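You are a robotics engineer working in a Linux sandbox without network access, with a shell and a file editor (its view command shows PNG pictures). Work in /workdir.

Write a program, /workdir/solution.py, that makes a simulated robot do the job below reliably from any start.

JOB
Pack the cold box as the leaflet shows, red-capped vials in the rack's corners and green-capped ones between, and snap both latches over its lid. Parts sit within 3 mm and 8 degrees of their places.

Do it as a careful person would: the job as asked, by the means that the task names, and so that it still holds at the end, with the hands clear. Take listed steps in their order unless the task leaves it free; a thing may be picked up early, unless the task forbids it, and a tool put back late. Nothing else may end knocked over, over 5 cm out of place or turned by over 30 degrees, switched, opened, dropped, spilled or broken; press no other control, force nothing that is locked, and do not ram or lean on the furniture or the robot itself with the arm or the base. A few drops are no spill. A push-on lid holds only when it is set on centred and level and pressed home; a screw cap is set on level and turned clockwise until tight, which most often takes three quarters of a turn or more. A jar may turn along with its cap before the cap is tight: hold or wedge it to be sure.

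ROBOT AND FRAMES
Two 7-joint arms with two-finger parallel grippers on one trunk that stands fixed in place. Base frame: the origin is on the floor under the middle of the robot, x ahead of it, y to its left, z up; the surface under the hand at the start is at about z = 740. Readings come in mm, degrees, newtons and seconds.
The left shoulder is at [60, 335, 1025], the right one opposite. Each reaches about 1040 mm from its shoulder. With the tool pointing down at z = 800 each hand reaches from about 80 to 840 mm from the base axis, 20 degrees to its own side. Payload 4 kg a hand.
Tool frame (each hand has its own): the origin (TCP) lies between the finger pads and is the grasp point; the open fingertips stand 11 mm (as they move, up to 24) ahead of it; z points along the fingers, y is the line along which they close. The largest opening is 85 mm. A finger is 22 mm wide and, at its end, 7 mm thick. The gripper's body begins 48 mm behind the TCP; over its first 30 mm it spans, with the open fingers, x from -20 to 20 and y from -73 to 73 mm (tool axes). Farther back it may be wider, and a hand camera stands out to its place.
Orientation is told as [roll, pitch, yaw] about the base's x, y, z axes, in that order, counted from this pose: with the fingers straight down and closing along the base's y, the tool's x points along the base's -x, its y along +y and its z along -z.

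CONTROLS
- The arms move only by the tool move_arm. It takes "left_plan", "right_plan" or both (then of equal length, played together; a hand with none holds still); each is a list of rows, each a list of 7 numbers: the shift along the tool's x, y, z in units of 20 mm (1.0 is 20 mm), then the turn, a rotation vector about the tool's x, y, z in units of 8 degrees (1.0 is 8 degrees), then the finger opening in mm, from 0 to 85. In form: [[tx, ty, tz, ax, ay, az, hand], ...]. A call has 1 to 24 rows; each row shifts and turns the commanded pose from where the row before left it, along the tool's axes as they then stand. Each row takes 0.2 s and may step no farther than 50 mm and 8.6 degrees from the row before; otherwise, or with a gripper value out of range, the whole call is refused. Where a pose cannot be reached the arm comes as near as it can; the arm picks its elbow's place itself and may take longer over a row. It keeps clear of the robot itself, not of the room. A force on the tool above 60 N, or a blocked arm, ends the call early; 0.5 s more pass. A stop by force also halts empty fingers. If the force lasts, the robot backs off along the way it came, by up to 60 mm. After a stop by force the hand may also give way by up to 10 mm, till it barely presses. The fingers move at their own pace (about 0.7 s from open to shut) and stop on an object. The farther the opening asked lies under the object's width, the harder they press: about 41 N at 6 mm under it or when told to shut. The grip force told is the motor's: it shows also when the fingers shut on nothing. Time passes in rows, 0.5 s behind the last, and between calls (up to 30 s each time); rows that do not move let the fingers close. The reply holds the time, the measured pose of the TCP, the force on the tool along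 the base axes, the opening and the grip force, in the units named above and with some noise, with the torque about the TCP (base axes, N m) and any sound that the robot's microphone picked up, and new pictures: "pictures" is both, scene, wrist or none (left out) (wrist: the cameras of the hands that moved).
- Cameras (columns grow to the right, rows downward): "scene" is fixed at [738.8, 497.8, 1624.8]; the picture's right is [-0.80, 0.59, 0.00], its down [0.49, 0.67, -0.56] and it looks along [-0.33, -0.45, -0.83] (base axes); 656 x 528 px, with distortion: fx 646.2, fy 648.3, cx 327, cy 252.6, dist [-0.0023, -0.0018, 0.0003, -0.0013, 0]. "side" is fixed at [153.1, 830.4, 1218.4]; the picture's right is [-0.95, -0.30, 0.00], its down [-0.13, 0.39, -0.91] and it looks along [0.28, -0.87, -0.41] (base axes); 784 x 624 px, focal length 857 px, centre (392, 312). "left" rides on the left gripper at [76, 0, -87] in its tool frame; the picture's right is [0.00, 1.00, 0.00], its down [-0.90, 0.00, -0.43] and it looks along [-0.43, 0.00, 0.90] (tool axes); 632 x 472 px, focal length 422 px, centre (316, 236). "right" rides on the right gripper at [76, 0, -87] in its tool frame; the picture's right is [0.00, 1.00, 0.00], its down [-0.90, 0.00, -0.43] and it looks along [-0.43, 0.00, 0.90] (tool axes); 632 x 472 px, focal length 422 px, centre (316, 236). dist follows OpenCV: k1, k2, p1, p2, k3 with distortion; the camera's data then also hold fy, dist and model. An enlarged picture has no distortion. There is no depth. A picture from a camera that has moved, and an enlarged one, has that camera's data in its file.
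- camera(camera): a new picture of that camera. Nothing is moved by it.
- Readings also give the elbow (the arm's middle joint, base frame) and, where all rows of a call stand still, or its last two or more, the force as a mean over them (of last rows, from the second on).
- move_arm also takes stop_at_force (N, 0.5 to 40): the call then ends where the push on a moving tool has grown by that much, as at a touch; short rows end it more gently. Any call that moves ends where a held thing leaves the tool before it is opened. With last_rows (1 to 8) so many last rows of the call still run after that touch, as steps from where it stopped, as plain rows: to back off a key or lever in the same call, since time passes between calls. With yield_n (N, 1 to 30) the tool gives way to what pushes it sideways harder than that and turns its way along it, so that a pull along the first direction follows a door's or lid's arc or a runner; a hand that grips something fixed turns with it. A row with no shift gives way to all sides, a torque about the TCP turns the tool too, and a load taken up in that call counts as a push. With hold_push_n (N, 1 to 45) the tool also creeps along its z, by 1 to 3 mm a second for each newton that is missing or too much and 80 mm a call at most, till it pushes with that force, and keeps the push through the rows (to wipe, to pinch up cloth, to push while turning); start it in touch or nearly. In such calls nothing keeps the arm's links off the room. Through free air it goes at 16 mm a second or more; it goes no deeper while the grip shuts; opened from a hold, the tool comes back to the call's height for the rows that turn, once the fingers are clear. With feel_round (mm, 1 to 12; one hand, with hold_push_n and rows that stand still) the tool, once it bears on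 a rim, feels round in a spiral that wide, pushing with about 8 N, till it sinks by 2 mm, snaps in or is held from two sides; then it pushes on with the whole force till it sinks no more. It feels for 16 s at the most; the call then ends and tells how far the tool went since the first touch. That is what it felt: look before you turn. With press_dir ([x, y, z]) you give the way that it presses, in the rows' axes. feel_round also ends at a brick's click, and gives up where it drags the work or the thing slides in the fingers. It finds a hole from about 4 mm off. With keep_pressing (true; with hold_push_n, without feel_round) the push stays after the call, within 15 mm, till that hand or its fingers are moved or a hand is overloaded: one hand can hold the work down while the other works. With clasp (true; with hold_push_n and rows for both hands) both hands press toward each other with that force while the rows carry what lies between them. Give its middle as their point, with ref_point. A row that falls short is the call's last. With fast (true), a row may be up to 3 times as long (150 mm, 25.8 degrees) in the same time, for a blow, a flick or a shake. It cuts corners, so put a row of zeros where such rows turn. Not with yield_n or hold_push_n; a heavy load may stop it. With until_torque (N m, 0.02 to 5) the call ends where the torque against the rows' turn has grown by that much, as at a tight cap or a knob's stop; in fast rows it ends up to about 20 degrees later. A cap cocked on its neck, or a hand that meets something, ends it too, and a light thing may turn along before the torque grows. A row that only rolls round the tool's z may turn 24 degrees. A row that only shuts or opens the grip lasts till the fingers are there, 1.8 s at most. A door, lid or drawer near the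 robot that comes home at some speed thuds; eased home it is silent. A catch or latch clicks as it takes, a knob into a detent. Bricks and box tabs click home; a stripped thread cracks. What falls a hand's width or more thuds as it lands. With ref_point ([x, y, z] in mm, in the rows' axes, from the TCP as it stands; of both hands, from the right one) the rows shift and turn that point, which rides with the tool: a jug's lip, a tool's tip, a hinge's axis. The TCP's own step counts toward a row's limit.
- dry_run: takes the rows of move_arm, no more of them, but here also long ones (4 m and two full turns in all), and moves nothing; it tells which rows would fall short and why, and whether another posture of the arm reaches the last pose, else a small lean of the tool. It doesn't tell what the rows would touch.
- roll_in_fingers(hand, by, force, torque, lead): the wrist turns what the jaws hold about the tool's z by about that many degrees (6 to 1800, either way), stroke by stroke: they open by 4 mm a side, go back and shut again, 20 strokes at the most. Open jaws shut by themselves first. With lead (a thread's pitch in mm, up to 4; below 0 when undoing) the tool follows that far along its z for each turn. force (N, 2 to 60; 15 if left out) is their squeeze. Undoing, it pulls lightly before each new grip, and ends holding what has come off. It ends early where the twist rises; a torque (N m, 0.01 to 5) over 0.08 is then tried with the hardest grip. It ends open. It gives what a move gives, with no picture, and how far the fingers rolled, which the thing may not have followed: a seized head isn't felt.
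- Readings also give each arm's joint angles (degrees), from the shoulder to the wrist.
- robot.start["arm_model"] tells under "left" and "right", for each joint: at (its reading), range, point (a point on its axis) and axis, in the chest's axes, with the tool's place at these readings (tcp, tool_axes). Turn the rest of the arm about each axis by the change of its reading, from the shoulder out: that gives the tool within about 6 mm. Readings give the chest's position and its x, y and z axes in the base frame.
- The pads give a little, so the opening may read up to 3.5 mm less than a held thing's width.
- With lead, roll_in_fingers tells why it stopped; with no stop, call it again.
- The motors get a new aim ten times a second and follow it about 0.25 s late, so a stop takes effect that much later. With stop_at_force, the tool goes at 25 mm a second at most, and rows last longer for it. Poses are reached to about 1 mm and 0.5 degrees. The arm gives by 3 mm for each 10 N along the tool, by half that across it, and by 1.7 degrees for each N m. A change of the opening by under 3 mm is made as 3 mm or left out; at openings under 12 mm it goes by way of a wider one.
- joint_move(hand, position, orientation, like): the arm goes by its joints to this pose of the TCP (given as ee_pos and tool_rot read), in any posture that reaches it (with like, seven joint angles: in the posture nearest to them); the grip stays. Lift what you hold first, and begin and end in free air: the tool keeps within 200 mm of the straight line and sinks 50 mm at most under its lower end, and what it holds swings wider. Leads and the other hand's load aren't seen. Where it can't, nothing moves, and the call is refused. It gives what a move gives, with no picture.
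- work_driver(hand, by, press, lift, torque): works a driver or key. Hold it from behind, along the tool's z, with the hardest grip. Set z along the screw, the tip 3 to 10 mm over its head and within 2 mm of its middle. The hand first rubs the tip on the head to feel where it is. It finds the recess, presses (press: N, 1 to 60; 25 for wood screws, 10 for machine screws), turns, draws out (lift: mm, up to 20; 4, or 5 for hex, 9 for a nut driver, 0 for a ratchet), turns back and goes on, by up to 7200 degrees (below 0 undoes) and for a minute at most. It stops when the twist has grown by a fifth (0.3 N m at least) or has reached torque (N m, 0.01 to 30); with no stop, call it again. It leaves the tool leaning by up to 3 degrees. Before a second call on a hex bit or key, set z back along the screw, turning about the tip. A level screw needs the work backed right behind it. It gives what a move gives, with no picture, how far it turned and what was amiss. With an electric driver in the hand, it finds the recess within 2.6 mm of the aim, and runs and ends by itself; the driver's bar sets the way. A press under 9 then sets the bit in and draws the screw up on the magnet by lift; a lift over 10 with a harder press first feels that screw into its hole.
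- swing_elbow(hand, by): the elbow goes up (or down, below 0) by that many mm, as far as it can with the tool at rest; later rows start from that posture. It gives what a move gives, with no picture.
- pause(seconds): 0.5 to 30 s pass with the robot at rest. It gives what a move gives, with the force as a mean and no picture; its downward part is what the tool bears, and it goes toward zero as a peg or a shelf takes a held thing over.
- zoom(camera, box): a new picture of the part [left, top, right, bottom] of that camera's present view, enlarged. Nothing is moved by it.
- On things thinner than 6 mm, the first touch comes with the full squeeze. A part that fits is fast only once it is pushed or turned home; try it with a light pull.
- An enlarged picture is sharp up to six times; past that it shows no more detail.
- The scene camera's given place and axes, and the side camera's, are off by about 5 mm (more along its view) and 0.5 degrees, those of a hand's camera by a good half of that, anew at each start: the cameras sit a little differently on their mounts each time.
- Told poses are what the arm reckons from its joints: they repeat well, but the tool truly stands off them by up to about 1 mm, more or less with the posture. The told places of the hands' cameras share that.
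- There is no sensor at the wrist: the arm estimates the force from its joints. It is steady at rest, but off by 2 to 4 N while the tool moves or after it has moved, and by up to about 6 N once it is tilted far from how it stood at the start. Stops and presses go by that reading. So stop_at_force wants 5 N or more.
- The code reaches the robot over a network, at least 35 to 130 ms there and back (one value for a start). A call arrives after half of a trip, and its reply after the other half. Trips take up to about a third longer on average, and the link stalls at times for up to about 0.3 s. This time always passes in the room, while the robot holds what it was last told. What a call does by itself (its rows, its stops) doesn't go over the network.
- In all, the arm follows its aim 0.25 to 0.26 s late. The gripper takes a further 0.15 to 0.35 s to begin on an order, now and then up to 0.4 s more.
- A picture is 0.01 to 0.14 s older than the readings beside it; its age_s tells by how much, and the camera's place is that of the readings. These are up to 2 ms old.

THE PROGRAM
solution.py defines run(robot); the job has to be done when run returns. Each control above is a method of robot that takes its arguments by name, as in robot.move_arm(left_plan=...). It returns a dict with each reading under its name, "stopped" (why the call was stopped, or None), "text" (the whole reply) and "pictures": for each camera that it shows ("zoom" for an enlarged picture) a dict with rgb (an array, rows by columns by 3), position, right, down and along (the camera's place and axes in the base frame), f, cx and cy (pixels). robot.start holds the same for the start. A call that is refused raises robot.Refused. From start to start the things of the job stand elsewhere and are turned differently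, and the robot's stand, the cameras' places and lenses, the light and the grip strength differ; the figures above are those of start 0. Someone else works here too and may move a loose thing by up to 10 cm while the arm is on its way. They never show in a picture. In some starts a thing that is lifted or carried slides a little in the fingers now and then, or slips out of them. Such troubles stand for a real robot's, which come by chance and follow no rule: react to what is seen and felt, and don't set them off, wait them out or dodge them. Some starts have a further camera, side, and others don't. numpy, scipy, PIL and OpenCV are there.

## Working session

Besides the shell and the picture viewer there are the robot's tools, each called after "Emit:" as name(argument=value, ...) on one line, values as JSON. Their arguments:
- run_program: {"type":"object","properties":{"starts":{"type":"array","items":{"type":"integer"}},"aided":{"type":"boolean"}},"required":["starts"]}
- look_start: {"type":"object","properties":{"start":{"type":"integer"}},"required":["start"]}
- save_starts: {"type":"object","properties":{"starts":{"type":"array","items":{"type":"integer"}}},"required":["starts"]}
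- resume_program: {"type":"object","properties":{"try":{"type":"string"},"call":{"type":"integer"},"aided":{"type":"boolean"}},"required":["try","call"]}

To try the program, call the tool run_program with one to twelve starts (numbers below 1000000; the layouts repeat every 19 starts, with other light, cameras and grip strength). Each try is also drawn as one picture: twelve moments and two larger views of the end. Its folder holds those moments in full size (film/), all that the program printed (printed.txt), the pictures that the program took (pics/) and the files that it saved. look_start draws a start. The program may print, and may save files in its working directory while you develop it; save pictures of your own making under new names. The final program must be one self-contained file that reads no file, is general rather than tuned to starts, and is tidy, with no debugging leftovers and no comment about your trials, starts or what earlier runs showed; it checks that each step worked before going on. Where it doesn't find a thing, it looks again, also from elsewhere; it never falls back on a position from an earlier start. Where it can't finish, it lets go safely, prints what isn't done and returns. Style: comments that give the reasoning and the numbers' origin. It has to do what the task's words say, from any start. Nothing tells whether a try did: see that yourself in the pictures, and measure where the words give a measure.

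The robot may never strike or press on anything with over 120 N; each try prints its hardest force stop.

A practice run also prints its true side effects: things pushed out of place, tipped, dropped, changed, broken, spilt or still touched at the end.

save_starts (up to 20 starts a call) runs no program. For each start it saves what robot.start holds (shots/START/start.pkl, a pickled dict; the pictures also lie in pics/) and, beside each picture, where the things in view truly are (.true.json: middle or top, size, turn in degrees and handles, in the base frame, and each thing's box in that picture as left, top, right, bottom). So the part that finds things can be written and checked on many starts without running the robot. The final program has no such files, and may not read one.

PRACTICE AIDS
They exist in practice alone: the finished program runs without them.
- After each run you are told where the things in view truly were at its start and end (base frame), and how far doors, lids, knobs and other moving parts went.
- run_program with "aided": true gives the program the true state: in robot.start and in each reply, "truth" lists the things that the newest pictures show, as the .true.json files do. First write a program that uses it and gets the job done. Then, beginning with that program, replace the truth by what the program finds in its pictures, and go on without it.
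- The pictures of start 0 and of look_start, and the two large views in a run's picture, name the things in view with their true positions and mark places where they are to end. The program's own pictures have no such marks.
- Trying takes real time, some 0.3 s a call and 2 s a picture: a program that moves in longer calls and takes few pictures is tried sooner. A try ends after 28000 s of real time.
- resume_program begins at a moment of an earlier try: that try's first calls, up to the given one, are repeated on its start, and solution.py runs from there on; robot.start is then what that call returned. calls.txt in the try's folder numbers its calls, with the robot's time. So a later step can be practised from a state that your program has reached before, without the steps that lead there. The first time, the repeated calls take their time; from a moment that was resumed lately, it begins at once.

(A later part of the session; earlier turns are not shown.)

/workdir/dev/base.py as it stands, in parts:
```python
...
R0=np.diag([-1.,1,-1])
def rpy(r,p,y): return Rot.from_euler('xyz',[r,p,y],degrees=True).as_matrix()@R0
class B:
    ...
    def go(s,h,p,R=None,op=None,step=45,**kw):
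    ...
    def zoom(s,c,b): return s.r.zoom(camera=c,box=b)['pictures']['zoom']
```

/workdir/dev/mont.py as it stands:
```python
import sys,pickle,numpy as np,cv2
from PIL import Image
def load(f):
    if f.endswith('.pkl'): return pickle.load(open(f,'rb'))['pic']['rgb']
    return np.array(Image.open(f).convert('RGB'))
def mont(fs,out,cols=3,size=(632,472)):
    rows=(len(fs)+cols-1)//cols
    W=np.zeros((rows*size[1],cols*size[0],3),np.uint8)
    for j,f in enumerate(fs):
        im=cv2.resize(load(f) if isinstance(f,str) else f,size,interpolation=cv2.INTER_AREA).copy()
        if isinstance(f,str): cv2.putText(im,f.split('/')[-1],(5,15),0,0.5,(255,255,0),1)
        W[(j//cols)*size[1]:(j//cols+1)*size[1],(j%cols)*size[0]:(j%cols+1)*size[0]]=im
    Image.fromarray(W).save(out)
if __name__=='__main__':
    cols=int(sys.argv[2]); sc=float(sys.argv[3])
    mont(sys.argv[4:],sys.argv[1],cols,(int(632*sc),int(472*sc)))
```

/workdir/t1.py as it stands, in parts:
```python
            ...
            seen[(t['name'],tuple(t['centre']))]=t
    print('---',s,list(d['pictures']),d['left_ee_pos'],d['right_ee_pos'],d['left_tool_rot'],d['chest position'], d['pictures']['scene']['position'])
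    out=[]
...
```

View /workdir/pics/m.png

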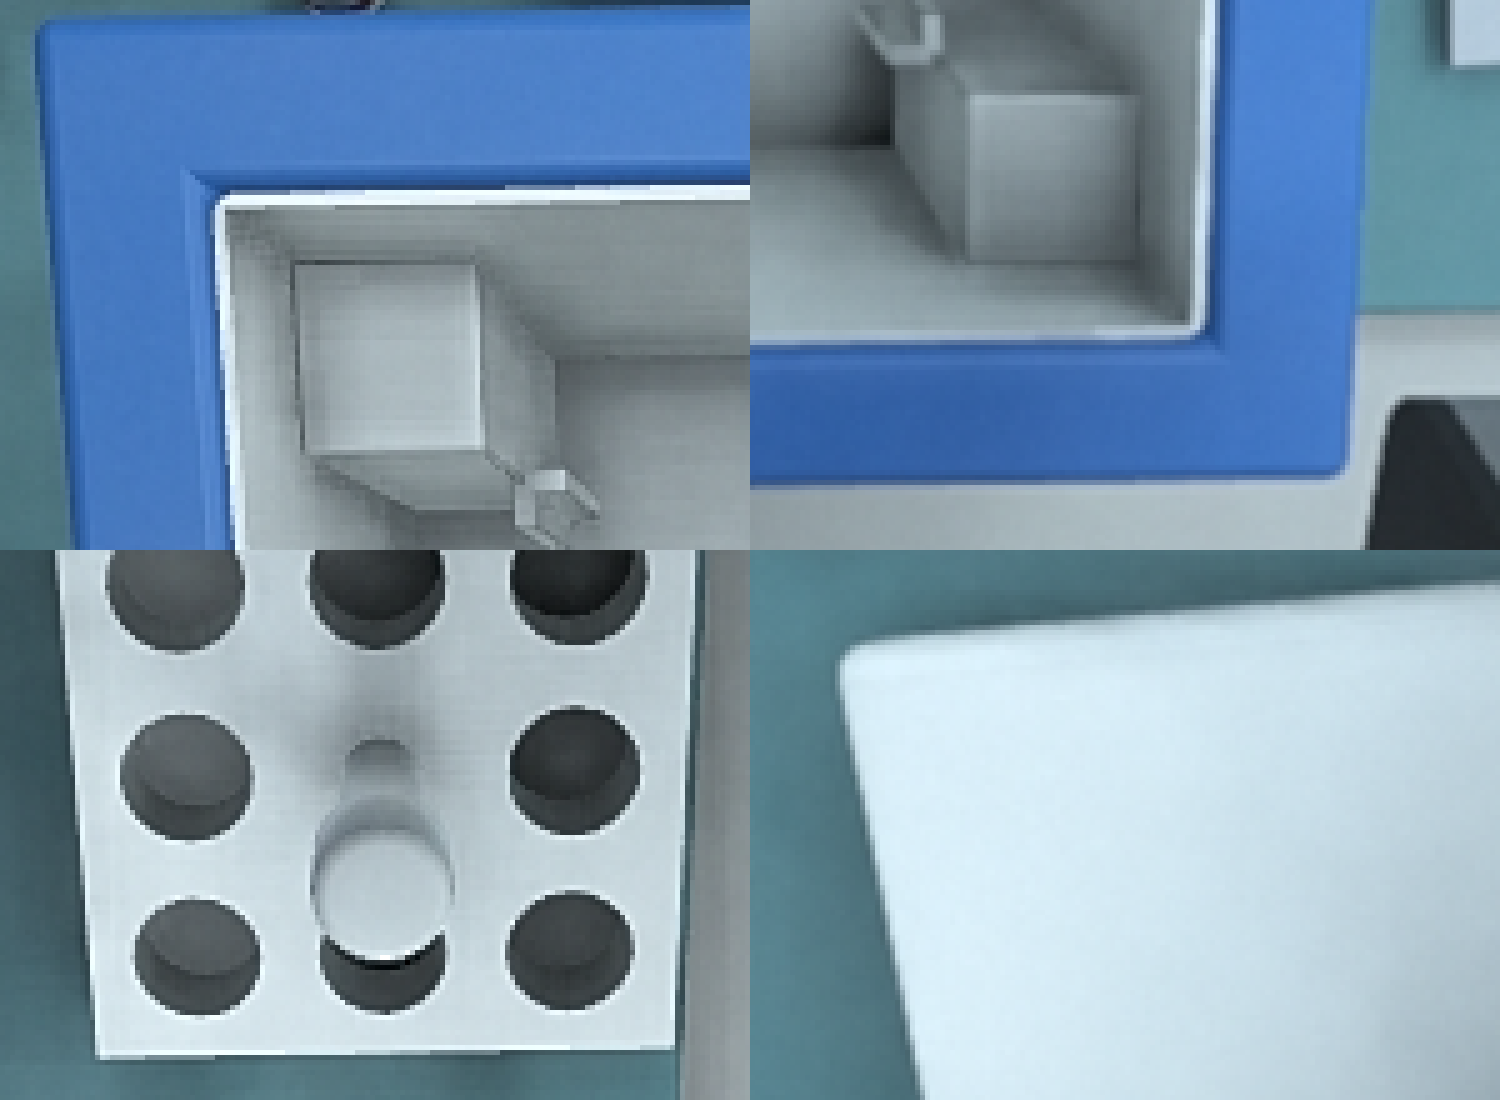

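```bash
cd /workdir; cat > dev/vis.py <<'E'
import numpy as np, cv2, pickle, json
from scipy.spatial.transform import Rotation as Rot
from scipy.optimize import least_squares
from scipy.ndimage import map_coordinates
class View:
    def __init__(s,pic,mount=np.zeros(6)):
        s.pic=pic; s.rgb=pic['rgb']
        U,_,Vt=np.linalg.svd(np.array([pic['right'],pic['down'],pic['along']]).T)
        s.R0=U@Vt; s.c0=np.array(pic['position'],float); s.f=np.array([pic['f'],pic.get('fy',pic['f'])]); s.pp=np.array([pic['cx'],pic['cy']])
        s.set(mount); s.grey=s.rgb.astype(np.float32)@np.float32([.299,.587,.114])
    def set(s,m):
        s.R=s.R0@Rot.from_rotvec(m[3:6],degrees=True).as_matrix(); s.c=s.c0+s.R0@m[:3]
        s.fs=1+(m[6]/100 if len(m)>6 else 0)
    def proj(s,P):
        q=(np.asarray(P,float)-s.c)@s.R
        return q[...,:2]/q[...,2:]*s.f*s.fs+s.pp-0.5
    def ray(s,uv):
        q=(np.asarray(uv,float)+0.5-s.pp)/s.f/s.fs
        return np.concatenate([q,np.ones(q.shape[:-1]+(1,))],-1)@s.R.T
    def plane(s,uv,z):
        d=s.ray(uv); return s.c+d*((z-s.c[2])/d[...,2:])
def rz(a): return Rot.from_euler('z',a,degrees=True).as_matrix()
def square(a,z,n=20,m=0.92,b=None):
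    b=b or a
    t=np.linspace(-m,m,n); P=[];T=[];N=[]
    for k in range(4):
        R=rz(90*k); aa,bb=(a,b) if k%2==0 else (b,a)
        P.append(np.c_[np.full(n,aa),t*bb,np.full(n,z)]@R.T); T.append(np.tile(R[:,1],(n,1))); N.append(np.tile(R[:,0],(n,1)))
    return np.vstack(P),np.vstack(T),np.vstack(N)
def circle(c,r,n=24):
    a=np.arange(n)*2*np.pi/n; N=np.c_[np.cos(a),np.sin(a),0*a]
    return np.array(c)+r*N,np.c_[-N[:,1],N[:,0],0*a],N
def edges(v,img,P,T,N,reach,sign,minstep=8):
    uv=v.proj(P); t=v.proj(P+.1*T)-uv; t/=np.linalg.norm(t,axis=1)[:,None]
    n=np.c_[-t[:,1],t[:,0]]; n*=np.sign(np.sum(n*(v.proj(P+.1*N)-uv),1))[:,None]
    s=np.arange(-reach-1,reach+1.01,.25)
    pr=0
    for o in(-1,0,1):
        q=uv[:,None]+s[None,:,None]*n[:,None]+o*t[:,None]
        pr=pr+map_coordinates(img,[q[...,1],q[...,0]],order=1,cval=np.nan)/3
    g=(pr[:,6:]-pr[:,:-6]); g=g*sign if sign else abs(g); sc=s[3:-3]
    ok=~np.isnan(g).any(1); g=np.nan_to_num(g)
    k=np.clip(g.argmax(1),2,len(sc)-3); i=np.arange(len(P))
    a,b,c=g[i,k-2],g[i,k],g[i,k+2]
    d=sc[k]+.5*np.clip((a-c)/(2*np.minimum(a-2*b+c,-1e-6)),-1,1)
    ok&=(b>minstep)&(b>=a)&(b>=c)
    return uv+d[:,None]*n,n,ok
def load(f,m=np.zeros(6)): return View(pickle.load(open(f,'rb'))['pic'],m)
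E
cat > dev/cal0.py <<'E'
import sys; sys.path.insert(0,'/workdir/dev')
from vis import *
import glob
np.set_printoptions(precision=2,suppress=True)
out={}
for H in 'LR':
  for usef in (0,1):
    vs=[load(f) for f in sorted(glob.glob(f'/workdir/runs/004_start0/{H}box*.pkl'))]
    x=np.array([0,0,0,0,0,0,0, 525,16,863,1,66.])
    def model(x):
        P,T,N=square(x[11],0); R=rz(x[10]); return P@R.T+x[7:10],T@R.T,N@R.T
    for reach in (16,8,3,2):
        obs=[]
        for v in vs:
            v.set(x[:7]); obs.append(edges(v,v.grey,*model(x),reach,-1,25))
        def res(x,split=False):
            P=model(x)[0]; r=[]
            for v,(q,n,ok) in zip(vs,obs):
                v.set(x[:7]); r.append(np.sum((v.proj(P)-q)*n,1)[ok])
            return r if split else np.r_[np.concatenate(r),x[6]*(0.01 if usef else 1000)]
        x=least_squares(res,x,loss='cauchy',f_scale=reach/3).x
    print(H,x,[f'{len(r)}:{np.median(abs(r)):.2f}' for r in res(x,True)])
    if not usef:
      out[H]=x[:6].copy()
      for v,(q,n,ok) in zip(vs,obs):
        f=lambda d:np.sum((v.proj(model(x+np.r_[np.zeros(7),d,0])[0])-q)*n,1)[ok]
        s=least_squares(f,np.zeros(4),loss='cauchy',f_scale=.5); print('   ',s.x,np.median(abs(s.fun)).round(2))
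pickle.dump(out,open('/workdir/dev/m0.pkl','wb'))
E
python3 dev/cal0.py
```

```text
L [ -0.28   0.73  -3.56   0.28  -0.15   0.55   0.   525.79  16.7  861.35
   0.31  65.5 ] ['80:0.27', '80:0.10', '80:0.19', '80:0.14', '80:0.10', '80:0.15', '80:0.14', '80:0.12', '76:0.15', '77:0.07']
    [-0.09  0.21 -0.26  0.  ] 0.08
    [-0.03  0.02 -0.1   0.01] 0.12
    [ 0.11 -0.12 -0.02 -0.03] 0.05
    [-0.05 -0.2   0.25 -0.01] 0.07
    [ 0.02  0.04 -0.04 -0.  ] 0.11
    [ 0.07  0.17 -0.01  0.  ] 0.06
    [ 0.15  0.11  0.21 -0.01] 0.06
    [-0.02  0.01 -0.17 -0.02] 0.09
    [-0.07 -0.11  0.06  0.01] 0.03
    [ 0.07 -0.02  0.02  0.02] 0.04
L [ -0.28   0.73  -3.56   0.28  -0.15   0.55   0.   525.79  16.7  861.35
   0.31  65.5 ] ['80:0.27', '80:0.10', '80:0.19', '80:0.14', '80:0.10', '80:0.15', '80:0.14', '80:0.12', '76:0.15', '77:0.07']
R [  0.17   2.57  -0.01   0.4    0.1   -0.06  -0.   524.21  16.85 860.99
   0.74  65.61] ['80:0.09', '80:0.15', '80:0.15', '80:0.17', '80:0.09', '80:0.10', '76:0.19']
    [-0.03  0.07 -0.01 -0.01] 0.07
    [ 0.11  0.03 -0.03 -0.01] 0.08
    [-0.07 -0.01 -0.15  0.03] 0.08
    [-0.12  0.06  0.14  0.01] 0.08
    [-0.07 -0.09  0.06 -0.03] 0.07
    [ 0.07 -0.   -0.03 -0.01] 0.08
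    [ 0.07 -0.13  0.07 -0.  ] 0.04
R [  0.19   2.59  -0.1    0.37   0.1   -0.07  -0.43 524.21  16.85 861.06
   0.76  65.88] ['80:0.10', '80:0.13', '80:0.13', '80:0.16', '80:0.09', '80:0.09', '76:0.21']
```

```bash
cd /workdir; cat > dev/meas.py <<'E'
import sys; sys.path.insert(0,'/workdir/dev')
from vis import *
from mont import mont
import glob
np.set_printoptions(precision=2,suppress=True)
M=pickle.load(open('/workdir/dev/m0.pkl','rb'))
def V(n): return [load(f,M[n[0]]) for f in sorted(glob.glob(f'/workdir/runs/004_start0/{n}*.pkl'))]
crops=[]
def fit(name,vs,model,x,sign,chan=None,reaches=(6,3,2,1.5),ms=6):
    x=np.array(x,float)
    for reach in reaches:
        obs=[edges(v,chan(v) if chan else v.grey,*model(x),reach,sign,ms) for v in vs]
        def res(x):
            P=model(x)[0]; return np.concatenate([np.sum((v.proj(P)-q)*n,1)[ok] for v,(q,n,ok) in zip(vs,obs)])
        s=least_squares(res,x,loss='cauchy',f_scale=reach/4); x=s.x
    print(name,x,len(s.fun),np.median(abs(s.fun)).round(2))
    v=vs[min(1,len(vs)-1)]; uv=v.proj(model(x)[0]); c=uv.mean(0); r=abs(uv-c).max()*1.3+5; k=150/r
    im=cv2.warpAffine(v.rgb,np.array([[k,0,150-k*c[0]],[0,k,150-k*c[1]]]),(300,300),flags=cv2.INTER_CUBIC)
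    for p in (uv-c)*k+150: cv2.circle(im,(int(round(p[0])),int(round(p[1]))),1,(255,0,255),-1)
    cv2.putText(im,name,(3,14),0,.5,(255,255,0),1); crops.append(im)
    return x
circ=lambda x:circle(x[:3],x[3],32)
def sq(x):
    P,T,N=square(x[4],0,b=x[5] if len(x)>5 else None,m=.8); R=rz(x[3]); return P@R.T+x[:3],T@R.T,N@R.T
def holes(x):
    o=[circle([i*x[4],j*x[4],0],x[5],16) for i in(-1,0,1) for j in(-1,0,1) if i or j]; R=rz(x[3])
    P,T,N=[np.vstack([a[k] for a in o]) for k in range(3)]; return P@R.T+x[:3],T@R.T,N@R.T
rg=lambda v:v.rgb[...,0].astype(np.float32)-v.rgb[...,1]
if __name__=='__main__':
  fit('holes',V('Lrack'),holes,[367.5,15.5,768,.5,26,9],1)
  fit('racktop',V('Lrack'),sq,[367.5,15.5,768,.5,39.5],-1)
  fit('rackknob',V('Lrack'),circ,[367.5,15.5,812,7],0)
  fit('packcap',V('Lpack'),circ,[386.5,249.5,816,7],-1,lambda v:v.rgb[...,0].astype(np.float32))
  fit('packtop',V('Lpack'),sq,[386.5,249.5,802,.5,40,9],-1)
  fit('vial',V('Rred'),circ,[353,-69,786,7],-1,rg)
  fit('cover',V('Lcover'),sq,[511.5,210.5,751,4,63],-1)
  fit('ring_in',V('Lcover'),circ,[511.5,210.5,760,24],1)
  fit('ring_out',V('Lcover'),circ,[511.5,210.5,760,27.5],-1)
  fit('logger',V('Rlog'),circ,[349,-268,764,23],-1)
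  v=V('Rlid')[1]; print(v.plane([337,190],790),v.plane([[190,60],[468,35],[455,278],[235,295]],768))
  c=v.plane([337,190],790)
  fit('knob',V('Rlid'),circ,[*c,18],1)
  fit('lid',V('Rlid'),sq,[c[0],c[1],768,5,82],-1,reaches=(14,8,4,2))
  B=V('Lbox')
  fit('outer',B,sq,[525.8,16.7,861,.3,82.5],0,lambda v:v.rgb[...,2].astype(np.float32)-v.rgb[...,0])
  fit('linerin',B,sq,[525.8,16.7,861.3,.3,64.3],1,reaches=(1.5,1.5))
  for sx,sy in((-1,-1),(1,1),(1,-1)):
    fit('post',B,sq,[525.8+sx*53.5,16.7+sy*53.5,836,.3,10.5],0,ms=4,reaches=(5,3,2,1.5))
  mont(crops,'/workdir/pics/m.png',6,(300,300))
E
python3 dev/meas.py
```

```text
holes [367.72  15.24 766.8    0.29  25.11   8.53] 377 0.17
racktop [367.67  15.25 766.76   0.34  39.68] 240 0.16
rackknob [367.62  15.52 810.69   7.38] 80 0.34
packcap [386.26 249.76 815.86   7.14] 92 0.28
packtop [386.4  250.67 802.21   0.28  40.77  10.77] 203 0.21
vial [353.03 -69.83 785.72   7.54] 96 0.14
cover [511.81 210.62 752.39   3.61  62.86] 233 0.14
ring_in [511.89 210.48 760.65  23.6 ] 96 0.15
ring_out [511.88 210.49 760.74  27.  ] 96 0.13
logger [ 349.03 -268.74  763.22   23.01] 96 0.17
[ 543.22 -232.1   790.  ] [[ 455.34 -159.52  768.  ]
 [ 617.37 -145.17  768.  ]
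 [ 633.55 -307.38  768.  ]
 [ 469.73 -323.4   768.  ]]
knob [ 543.65 -233.84  791.57   18.84] 87 0.14
lid [ 543.62 -233.84  769.1     5.31   83.02] 240 0.16
outer [525.68  16.85 861.38   0.3   82.89] 773 0.16
linerin [525.82  16.65 861.32   0.31  64.14] 786 0.17
post [473.   -36.8  834.85   0.77  10.89] 700 0.32
post [578.59  70.3  834.58   0.04  10.78] 799 0.36
post [579.14 -36.22 834.62   0.48  10.94] 716 0.27
```

View /workdir/pics/m.png

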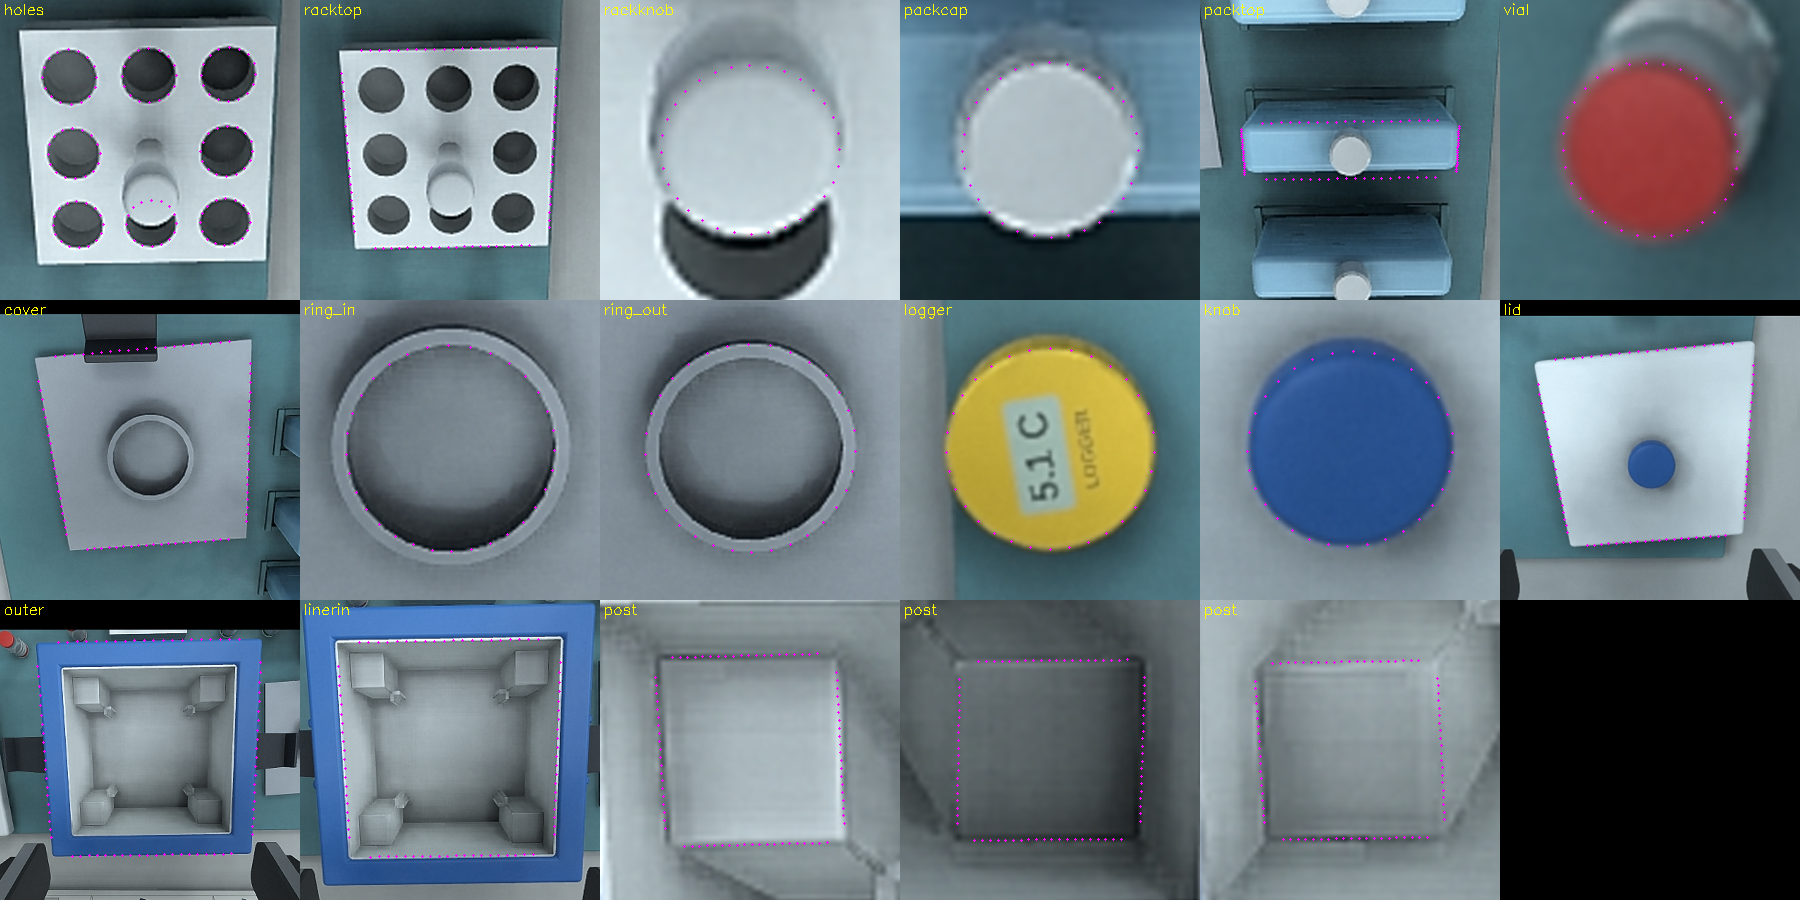

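```bash
cd /workdir; cat dev/base.py > solution.py; cat >> solution.py <<'E'
import pickle
def hand(yaw,lean): return Rot.from_euler('z',yaw,degrees=True).as_matrix()@Rot.from_euler('y',lean,degrees=True).as_matrix()@R0
def proj(c,P):
    q=np.array(P)-c['position']; return np.array([q@c['right'],q@c['down']])/(q@c['along'])*c['f']+[c['cx'],c['cy']]
def view(b,h,tgt,yaw,lean,dist,name,zs=()):
    R=hand(yaw,lean)
    d=R@np.array([-0.30,0,0.954])
    cam=np.array(tgt)-d*dist
    p=cam-R@np.array([76,0,-87.])
    b.go(h,p,R); b.last=b.r.pause(seconds=0.5)
    c=b.cam(h)
    pickle.dump(dict(pic=c),open(name+'.pkl','wb'))
    for j,(P,w) in enumerate(zs):
        u,v=proj(c,P); u=np.clip(u,w,631-w); v=np.clip(v,w*.75,471-w*.75)
        pickle.dump(dict(pic=b.zoom(h,[int(u-w),int(v-w*.75),int(u+w),int(v+w*.75)])),open(f'{name}z{j}.pkl','wb'))
def run(robot):
    b=B(robot)
    b.go('right',[450,-400,1100],rpy(0,0,-60))
    g=[525+42,16+42,800]
    view(b,'left',g,45,-10,220,'Lg0',[(g,53)])
    view(b,'left',g,45,12,220,'Lg1',[(g,53)])
    view(b,'left',g,0,-10,220,'Lg2',[(g,53)])
    view(b,'left',g,90,-10,220,'Lg3',[(g,53)])
    l=[525,16+110,835]
    view(b,'left',l,0,-35,240,'Ll0',[(l,70)])
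    view(b,'left',l,90,45,200,'Ll1',[(l,80)])
    view(b,'left',l,0,15,220,'Ll2',[(l,70)])
    view(b,'left',l,50,45,200,'Ll3',[(l,80)])
    # gripper seen from the side camera
    s=robot.start['pictures']['side']
    for name,yaw,op in(('a',17.7,15),('b',107.7,15),('c',107.7,46)):
        R=Rot.from_euler('z',17.7,degrees=True).as_matrix()@Rot.from_euler('x',-24.4,degrees=True).as_matrix()@hand(yaw-17.7,0)
        p=np.array(s['position'])+s['along']*560-R[:,2]*-35
        b.go('left',p,R,op); b.last=robot.move_arm(left_plan=[[0,0,0,0,0,0,op]]*3)
        pickle.dump(dict(pic=b.zoom('side',[242,192,542,432]),read={k:v for k,v in b.last.items() if k!='pictures'}),open(f'G{name}.pkl','wb'))
    b.go('left',[500,40,950],hand(90,0),20)
    def rd(tag):
        L=b.last; print(tag,L['t'],L['left_ee_pos'],L['left_tool_rot'],L['left_contact_force'],L['left_opening'])
    for i in range(3): b.last=robot.pause(seconds=0.5); rd('pause')
    for i in range(3): b.last=robot.move_arm(left_plan=[[0,0,0,0,0,0,20]]); rd('zero')
    for d in (.3,.3,.3,-.3,-.3,-.3,1,-1):
        b.last=robot.move_arm(left_plan=[[d/20,0,0,0,0,0,20]]); rd(f'x{d}')
    for i in range(4):
        b.last=robot.move_arm(left_plan=[[0,0,.25,0,0,0,20]]*3); rd('down15')
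    for i in range(3): b.last=robot.pause(seconds=0.5); rd('pause')
    b.last=robot.move_arm(left_plan=[[0,0,-1.5,0,0,0,20]]*2); rd('up60')
    b.last=robot.move_arm(left_plan=[[0,0,.25,0,0,0,20]]*12,stop_at_force=6); rd('down60')
    for i in range(2): b.last=robot.pause(seconds=0.5); rd('pause')
    print(b.last['text'])
E
```

```text
(no output)
```

Emit:
run_program(starts=[0])

```text
start 0: the program ran to its end; ended at 73 s after 68 calls; force stops 0; side effects: none; picture: runs/005_start0/film.png
truly, at the start (base frame, mm): blue cold box middle [525.0, 16.0, 805.0], turned -89.0 degrees; coolant pack middle [385.0, 355.0, 782.0], turned 1.0 degrees; coolant pack middle [385.0, 302.0, 782.0], turned 1.0 degrees; coolant pack middle [386.0, 249.0, 782.0], turned 1.0 degrees; coolant pack middle [386.0, 196.0, 782.0], turned 1.0 degrees; white vial rack middle [367.0, 15.0, 780.0], turned -89.0 degrees; red-capped vial middle [402.0, -59.0, 767.0], turned -27.0 degrees; green-capped vial middle [397.0, 100.0, 767.0], turned -139.0 degrees; red-capped vial middle [417.0, -123.0, 767.0], turned -167.0 degrees; green-capped vial middle [397.0, 145.0, 767.0], turned -99.0 degrees; green-capped vial middle [352.0, 100.0, 767.0], turned -59.0 degrees; red-capped vial middle [354.0, -70.0, 767.0], turned -59.0 degrees; green-capped vial middle [364.0, 158.0, 767.0], turned 104.0 degrees; red-capped vial middle [370.0, -117.0, 767.0], turned 44.0 degrees; grey inner cover middle [511.0, 210.0, 754.0], turned 94.0 degrees; yellow temperature logger middle [350.0, -269.0, 756.0], turned 99.0 degrees
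truly, at the end (base frame, mm): blue cold box middle [525.0, 16.0, 805.0], turned -89.0 degrees; coolant pack middle [385.0, 355.0, 782.0], turned 1.0 degrees; coolant pack middle [385.0, 302.0, 782.0], turned 1.0 degrees; coolant pack middle [386.0, 249.0, 782.0], turned 1.0 degrees; coolant pack middle [386.0, 196.0, 782.0], turned 1.0 degrees; white vial rack middle [367.0, 15.0, 780.0], turned -89.0 degrees; red-capped vial middle [402.0, -59.0, 767.0], turned -27.0 degrees; green-capped vial middle [397.0, 100.0, 767.0], turned -139.0 degrees; red-capped vial middle [417.0, -123.0, 767.0], turned -167.0 degrees; green-capped vial middle [397.0, 145.0, 767.0], turned -99.0 degrees; green-capped vial middle [352.0, 100.0, 767.0], turned -59.0 degrees; red-capped vial middle [354.0, -70.0, 767.0], turned -59.0 degrees; green-capped vial middle [364.0, 158.0, 767.0], turned 104.0 degrees; red-capped vial middle [370.0, -117.0, 767.0], turned 44.0 degrees; grey inner cover middle [511.0, 210.0, 754.0], turned 94.0 degrees; yellow temperature logger middle [350.0, -269.0, 756.0], turned 99.0 degrees
 1.4] 20.5
pause 49.6 [499.1, 40.2, 949.1] [0.1, -0.3, 90.2] [0.8, -1.1, 1.3] 20.5
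pause 50.7 [499.0, 40.2, 949.2] [0.1, -0.3, 90.2] [0.9, -1.0, 1.3] 20.5
zero 51.4 [499.1, 40.2, 949.2] [0.1, -0.3, 90.2] [0.9, -1.0, 1.4] 20.5
zero 52.2 [499.0, 40.2, 949.2] [0.1, -0.3, 90.2] [0.8, -0.9, 1.3] 20.5
zero 53.0 [499.1, 40.2, 949.2] [0.1, -0.3, 90.2] [0.8, -0.9, 1.3] 20.5
x0.3 53.7 [499.1, 40.2, 949.2] [0.1, -0.3, 90.2] [0.8, -1.0, 1.3] 20.5
x0.3 54.5 [499.1, 40.2, 949.2] [0.1, -0.3, 90.2] [0.9, -0.9, 1.3] 20.5
x0.3 55.2 [499.1, 40.2, 949.2] [0.1, -0.3, 90.2] [0.8, -0.9, 1.2] 20.5
x-0.3 56.0 [499.0, 40.2, 949.2] [0.1, -0.3, 90.2] [0.8, -1.0, 1.3] 20.5
x-0.3 56.8 [499.0, 40.2, 949.2] [0.1, -0.3, 90.2] [0.8, -1.0, 1.3] 20.5
x-0.3 57.5 [499.1, 40.2, 949.2] [0.1, -0.3, 90.2] [0.9, -1.0, 1.3] 20.5
x1 58.3 [499.1, 40.2, 949.2] [0.1, -0.3, 90.2] [0.8, -0.9, 1.4] 20.5
x-1 59.1 [499.1, 40.2, 949.2] [0.1, -0.3, 90.2] [0.8, -0.9, 1.2] 20.5
down15 60.2 [499.4, 40.3, 934.3] [0.1, -0.3, 90.2] [-0.7, -0.5, -0.6] 20.5
down15 61.4 [499.4, 40.3, 919.1] [0.1, -0.3, 90.2] [-1.0, -1.1, -0.1] 20.5
down15 62.6 [499.6, 40.3, 904.0] [0.1, -0.3, 90.2] [-0.8, -0.7, -0.9] 20.5
down15 63.8 [499.2, 40.6, 889.0] [0.1, -0.3, 90.2] [-0.8, -0.6, 2.1] 20.5
pause 64.8 [499.3, 40.7, 889.5] [0.1, -0.2, 90.2] [-0.9, -0.5, 2.2] 20.5
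pause 65.9 [499.3, 40.7, 889.4] [0.1, -0.3, 90.2] [-0.9, -0.5, 2.2] 20.5
pause 67.0 [499.3, 40.7, 889.4] [0.1, -0.3, 90.2] [-0.9, -0.5, 2.2] 20.5
up60 68.0 [498.8, 40.5, 949.1] [0.1, -0.2, 90.2] [0.3, -0.3, -1.6] 20.5
down60 70.9 [499.6, 40.8, 888.7] [0.1, -0.3, 90.2] [-1.9, -0.7, 0.9] 20.5
pause 72.0 [499.6, 40.7, 889.1] [0.1, -0.3, 90.2] [-1.8, -0.7, 0.8] 20.5
pause 73.0 [499.6, 40.7, 889.0] [0.1, -0.3, 90.2] [-1.8, -0.7, 0.9] 20.5
t: 73.0
left_ee_pos: [499.6, 40.7, 889.0]
left_tool_rot: [0.1, -0.3, 90.2]
left_contact_force: [-1.8, -0.7, 0.9]
left_mean force: [-1.78, -0.69, 0.87]
left_moment: [0.27, -0.13, 0.13]
left_opening: 20.5
left_gripper_force: 0.1
left_joint angles: [11.5, 44.0, -39.6, 82.0, 29.4, 64.9, 33.9]
left_elbow: [344.9, 279.1, 1330.9]
right_ee_pos: [449.8, -399.6, 1099.6]
right_tool_rot: [0.1, 0.1, -60.1]
right_contact_force: [2.3, 0.3, -1.7]
right_mean force: [2.22, 0.23, -1.66]
right_moment: [-0.09, 0.28, 0.13]
right_opening: 85.1
right_gripper_force: 0.1
right_joint angles: [-31.3, 13.2, -27.1, 83.1, 5.8, 85.1, 124.2]
right_elbow: [136.9, -383.8, 1435.0]
chest position: [0.0, -0.0, 1024.9]
chest axes: [[1.0, 0.0, 0.0], [0.0, 1.0, 0.0], [0.0, 0.0, 1.0]]
```

```bash
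cd /workdir/runs/005*; python3 ../../dev/mont.py ../../pics/m.png 3 1 Lg0z0.pkl Lg1z0.pkl Lg2z0.pkl Ll0z0.pkl Ll1z0.pkl Ll3z0.pkl Ga.pkl Gb.pkl Gc.pkl
```

```text
(no output)
```

View /workdir/pics/m.png

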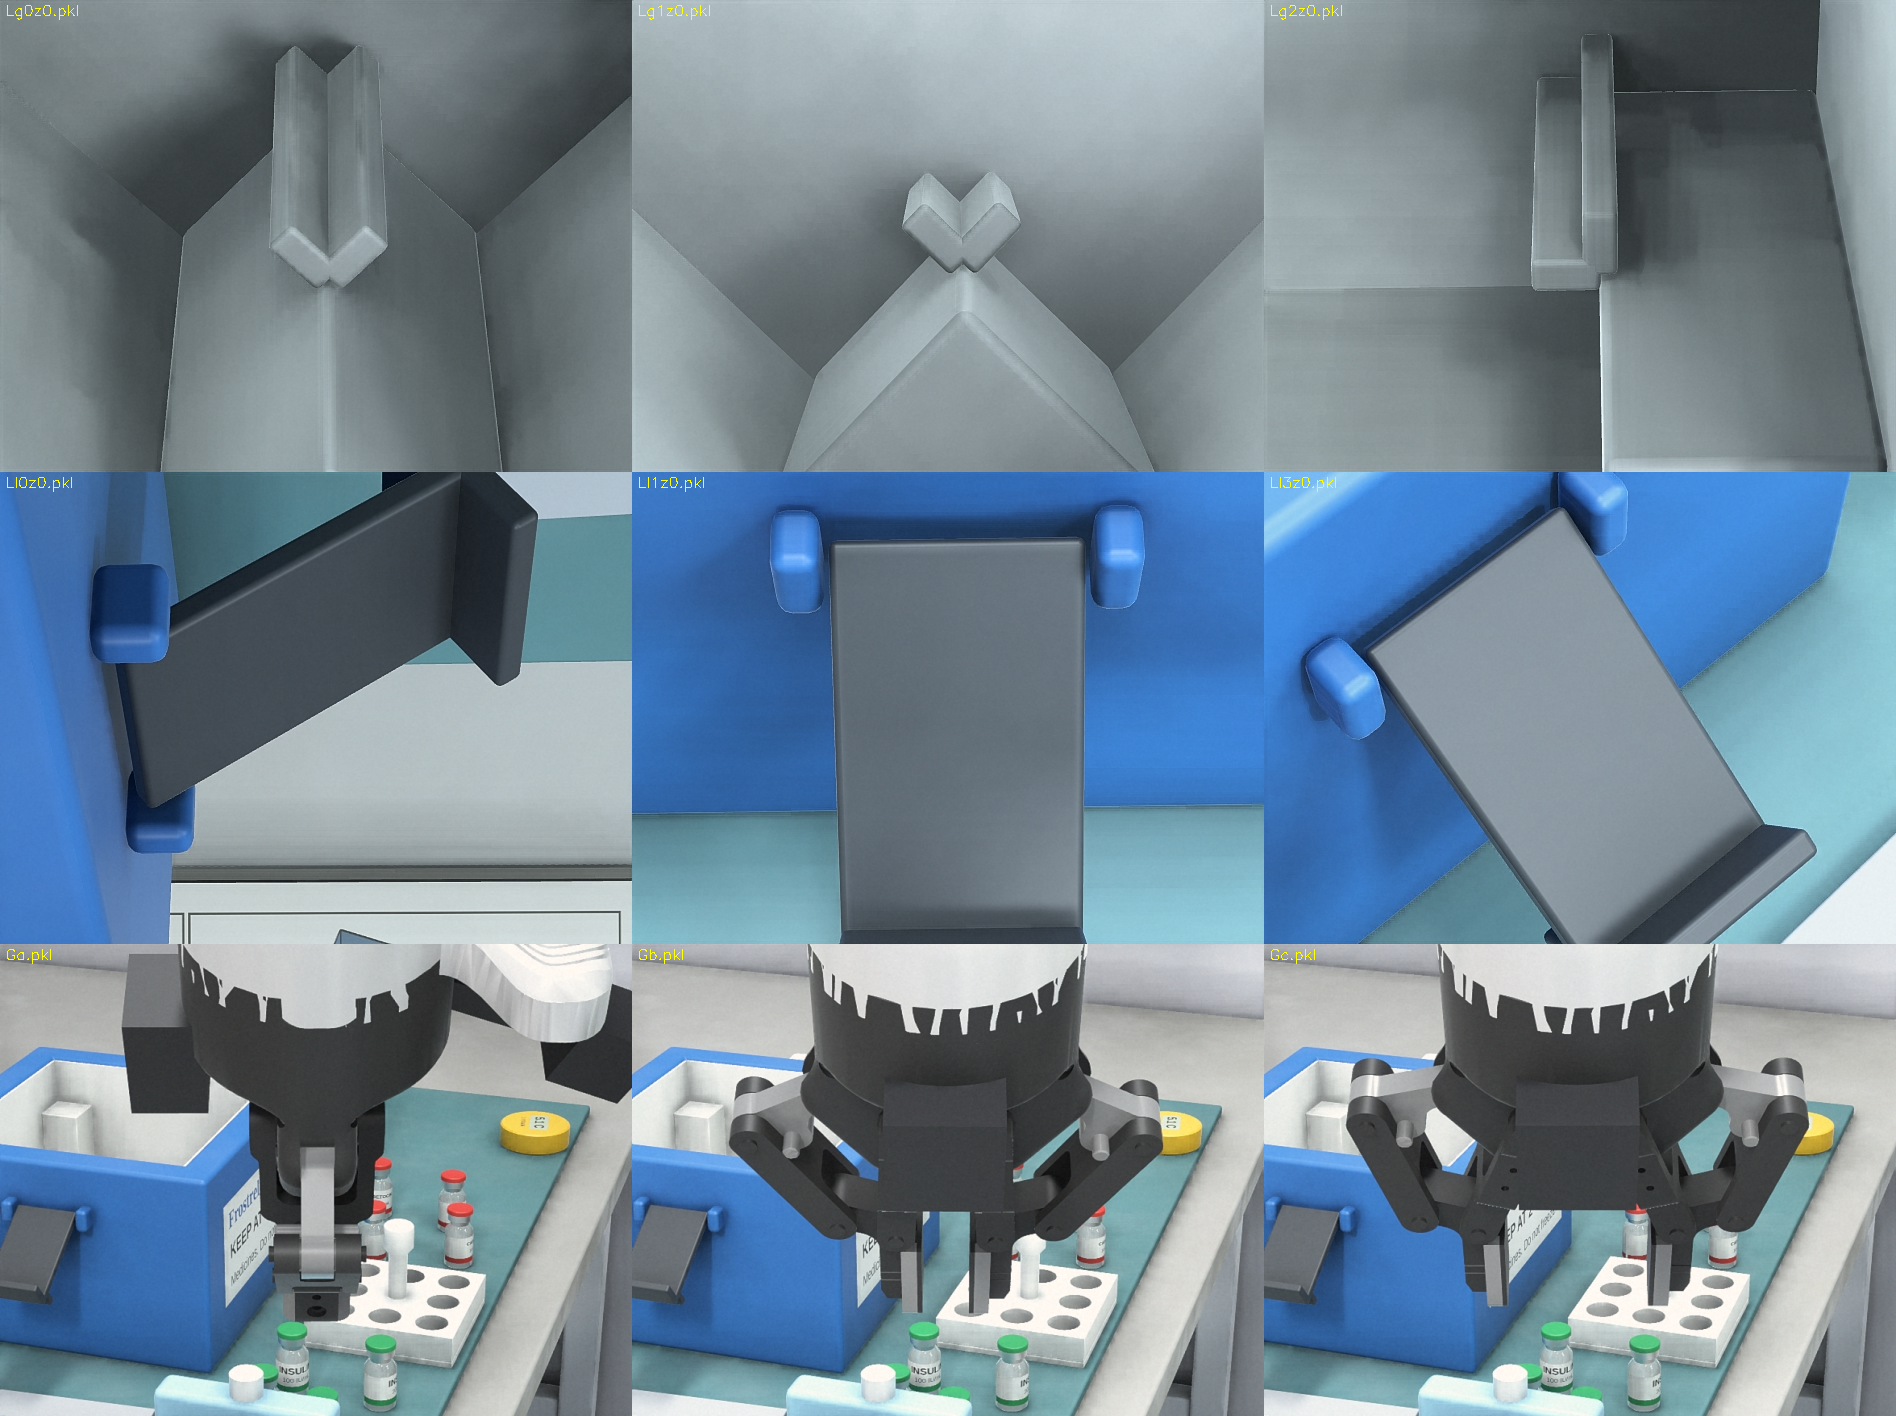

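```bash
cd /workdir; cat dev/base.py > solution.py; cat >> solution.py <<'E'
import pickle
def hand(yaw,lean): return Rot.from_euler('z',yaw,degrees=True).as_matrix()@Rot.from_euler('y',lean,degrees=True).as_matrix()@R0
def run(robot):
    b=B(robot)
    b.go('right',[450,-400,1100],rpy(0,0,-60))
    s=robot.start['pictures']['side']
    for name,yaw,op in(('a',17.7,15),('b',107.7,15),('c',107.7,46)):
        R=Rot.from_euler('z',17.7,degrees=True).as_matrix()@Rot.from_euler('x',24.4,degrees=True).as_matrix()@hand(yaw-17.7,0)
        p=np.array(s['position'])+s['along']*560-R[:,2]*-35
        b.go('left',p,R,op); b.last=robot.move_arm(left_plan=[[0,0,0,0,0,0,op]]*3)
        pickle.dump(dict(pic=b.zoom('side',[242,192,542,432]),read={k:v for k,v in b.last.items() if k!='pictures'}),open(f'G{name}.pkl','wb'))
    b.go('left',[500,40,950],hand(90,0),20)
    def rd(tag):
        L=b.last; print(tag,L['left_ee_pos'],L['left_tool_rot'],L['left_contact_force'])
    def mv(tag,*rows):
        b.last=robot.move_arm(left_plan=[[r[0]/20,r[1]/20,r[2]/20,r[3]/8,r[4]/8,r[5]/8,20] for r in [list(r)+[0]*(6-len(r)) for r in rows]]); rd(tag)
    for i in range(8): mv('x.4',(.4,))
    for d in (1.5,-1.5,2,-2,3,-3): mv(f'x{d}',(d,))
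    for i in range(5): mv('updown y.4',(0,0,-5),(0,.4,5))
    for i in range(5): mv('updown y-.4',(0,0,-5),(0,-.4,5))
    for i in range(4): mv('updown pitch.2',(0,0,-5),(0,0,5,0,.2))
    for i in range(4): mv('pitch-.2',(0,0,0,0,-.2))
    for i in range(6): mv('updown',(0,0,-20),(0,0,20))
    for i in range(4): mv('side',(20,0,0),(-20,0,0))
E
```

```text
(no output)
```

Emit:
run_program(starts=[0], aided=true)

```text
start 0: the program ran to its end; ended at 52 s after 53 calls; force stops 0; side effects: none; picture: runs/006_start0/film.png
truly, at the start (base frame, mm): blue cold box middle [525.0, 16.0, 805.0], turned -89.0 degrees; coolant pack middle [385.0, 355.0, 782.0], turned 1.0 degrees; coolant pack middle [385.0, 302.0, 782.0], turned 1.0 degrees; coolant pack middle [386.0, 249.0, 782.0], turned 1.0 degrees; coolant pack middle [386.0, 196.0, 782.0], turned 1.0 degrees; white vial rack middle [367.0, 15.0, 780.0], turned -89.0 degrees; red-capped vial middle [402.0, -59.0, 767.0], turned -27.0 degrees; green-capped vial middle [397.0, 100.0, 767.0], turned -139.0 degrees; red-capped vial middle [417.0, -123.0, 767.0], turned -167.0 degrees; green-capped vial middle [397.0, 145.0, 767.0], turned -99.0 degrees; green-capped vial middle [352.0, 100.0, 767.0], turned -59.0 degrees; red-capped vial middle [354.0, -70.0, 767.0], turned -59.0 degrees; green-capped vial middle [364.0, 158.0, 767.0], turned 104.0 degrees; red-capped vial middle [370.0, -117.0, 767.0], turned 44.0 degrees; grey inner cover middle [511.0, 210.0, 754.0], turned 94.0 degrees; yellow temperature logger middle [350.0, -269.0, 756.0], turned 99.0 degrees
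truly, at the end (base frame, mm): blue cold box middle [525.0, 16.0, 805.0], turned -89.0 degrees; coolant pack middle [385.0, 355.0, 782.0], turned 1.0 degrees; coolant pack middle [385.0, 302.0, 782.0], turned 1.0 degrees; coolant pack middle [386.0, 249.0, 782.0], turned 1.0 degrees; coolant pack middle [386.0, 196.0, 782.0], turned 1.0 degrees; white vial rack middle [367.0, 15.0, 780.0], turned -89.0 degrees; red-capped vial middle [402.0, -59.0, 767.0], turned -27.0 degrees; green-capped vial middle [397.0, 100.0, 767.0], turned -139.0 degrees; red-capped vial middle [417.0, -123.0, 767.0], turned -167.0 degrees; green-capped vial middle [397.0, 145.0, 767.0], turned -99.0 degrees; green-capped vial middle [352.0, 100.0, 767.0], turned -59.0 degrees; red-capped vial middle [354.0, -70.0, 767.0], turned -59.0 degrees; green-capped vial middle [364.0, 158.0, 767.0], turned 104.0 degrees; red-capped vial middle [370.0, -117.0, 767.0], turned 44.0 degrees; grey inner cover middle [511.0, 210.0, 754.0], turned 94.0 degrees; yellow temperature logger middle [350.0, -269.0, 756.0], turned 99.0 degrees
-0.3, 0.2, 90.1] [-1.6, -0.6, 0.5]
x.4 [500.9, 39.0, 950.3] [-0.3, 0.2, 90.1] [-1.5, -0.7, 0.6]
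x.4 [500.1, 38.4, 950.4] [-0.3, 0.2, 90.1] [-1.2, -0.1, 0.3]
x.4 [500.2, 38.4, 950.4] [-0.3, 0.2, 90.1] [-1.3, -0.1, 0.3]
x.4 [501.1, 37.6, 950.4] [-0.3, 0.2, 90.1] [-0.9, 0.3, 0.6]
x1.5 [500.9, 35.7, 951.4] [-0.3, 0.2, 90.1] [-0.3, -0.4, 0.0]
x-1.5 [500.5, 37.8, 950.6] [-0.3, 0.2, 90.1] [-0.3, -1.1, 0.2]
x2 [500.1, 35.4, 951.0] [-0.3, 0.2, 90.1] [-1.1, -0.3, 0.1]
x-2 [500.1, 37.2, 950.8] [-0.3, 0.2, 90.1] [-1.2, -0.1, 1.0]
x3 [500.8, 34.3, 950.8] [-0.3, 0.2, 90.1] [-1.3, 0.9, 0.0]
x-3 [500.2, 37.4, 950.5] [-0.2, 0.2, 90.1] [-1.1, -0.2, 0.1]
updown y.4 [500.4, 37.4, 950.8] [-0.3, 0.2, 90.1] [-0.2, -0.8, 0.2]
updown y.4 [499.5, 36.8, 950.4] [-0.2, 0.1, 90.1] [0.6, -0.6, -0.6]
updown y.4 [498.8, 37.7, 950.4] [-0.3, 0.1, 90.1] [-0.4, 0.4, -0.7]
updown y.4 [498.9, 37.7, 950.5] [-0.3, 0.1, 90.1] [-0.9, -0.2, -2.1]
updown y.4 [498.8, 37.8, 950.4] [-0.2, 0.1, 90.1] [-0.8, 0.8, -0.7]
updown y-.4 [499.0, 37.7, 951.0] [-0.2, 0.1, 90.1] [-2.3, -0.2, 0.3]
updown y-.4 [499.2, 37.5, 950.7] [-0.3, 0.2, 90.1] [-1.7, 0.2, 0.8]
updown y-.4 [499.2, 37.6, 950.4] [-0.2, 0.1, 90.1] [-3.0, -0.7, 1.2]
updown y-.4 [499.8, 37.1, 950.4] [-0.2, 0.1, 90.1] [-1.3, 0.5, 1.9]
updown y-.4 [500.7, 38.0, 950.8] [-0.2, 0.1, 90.1] [-0.7, 0.5, 0.9]
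updown pitch.2 [500.2, 37.4, 951.0] [-0.2, 0.1, 90.1] [0.3, 0.0, 0.5]
updown pitch.2 [500.4, 37.4, 950.4] [-0.2, 0.1, 90.1] [-0.5, 0.7, -0.4]
updown pitch.2 [500.5, 37.4, 950.6] [0.0, 0.6, 90.1] [-1.4, 0.9, 2.1]
updown pitch.2 [500.5, 37.5, 950.6] [0.0, 0.6, 90.1] [-0.1, -0.6, 1.0]
pitch-.2 [500.5, 37.4, 950.8] [-0.1, 0.6, 90.1] [-0.1, -0.5, 0.9]
pitch-.2 [500.5, 37.4, 950.7] [0.0, 0.6, 90.1] [-0.1, -0.5, 0.9]
pitch-.2 [500.4, 37.3, 950.6] [-0.3, 0.2, 90.1] [-1.5, -0.5, 1.0]
pitch-.2 [500.4, 37.3, 950.7] [-0.4, 0.2, 90.1] [-1.4, -0.6, 1.1]
updown [500.3, 37.4, 950.9] [-0.2, 0.0, 90.1] [-1.4, 0.7, 1.2]
updown [500.5, 36.8, 951.3] [-0.2, 0.0, 90.1] [-1.0, -0.9, 1.1]
updown [500.6, 37.3, 950.9] [-0.2, 0.0, 90.1] [0.1, -1.2, -0.1]
updown [500.9, 37.0, 950.6] [-0.2, 0.0, 90.1] [-2.5, -0.1, -1.1]
updown [500.5, 37.2, 951.6] [-0.2, 0.0, 90.1] [0.7, -0.4, 0.6]
updown [500.5, 37.2, 951.2] [-0.2, 0.0, 90.1] [-0.8, 2.4, 1.3]
side [500.5, 36.5, 950.5] [-0.1, 0.1, 90.1] [0.6, -0.5, 0.3]
side [500.4, 36.7, 950.3] [-0.1, 0.1, 90.1] [-1.5, 0.0, -0.3]
side [500.0, 37.0, 950.4] [-0.1, 0.1, 90.1] [-0.2, 0.0, -0.7]
side [499.8, 36.8, 950.5] [-0.1, 0.1, 90.1] [0.2, 0.0, 1.2]
```

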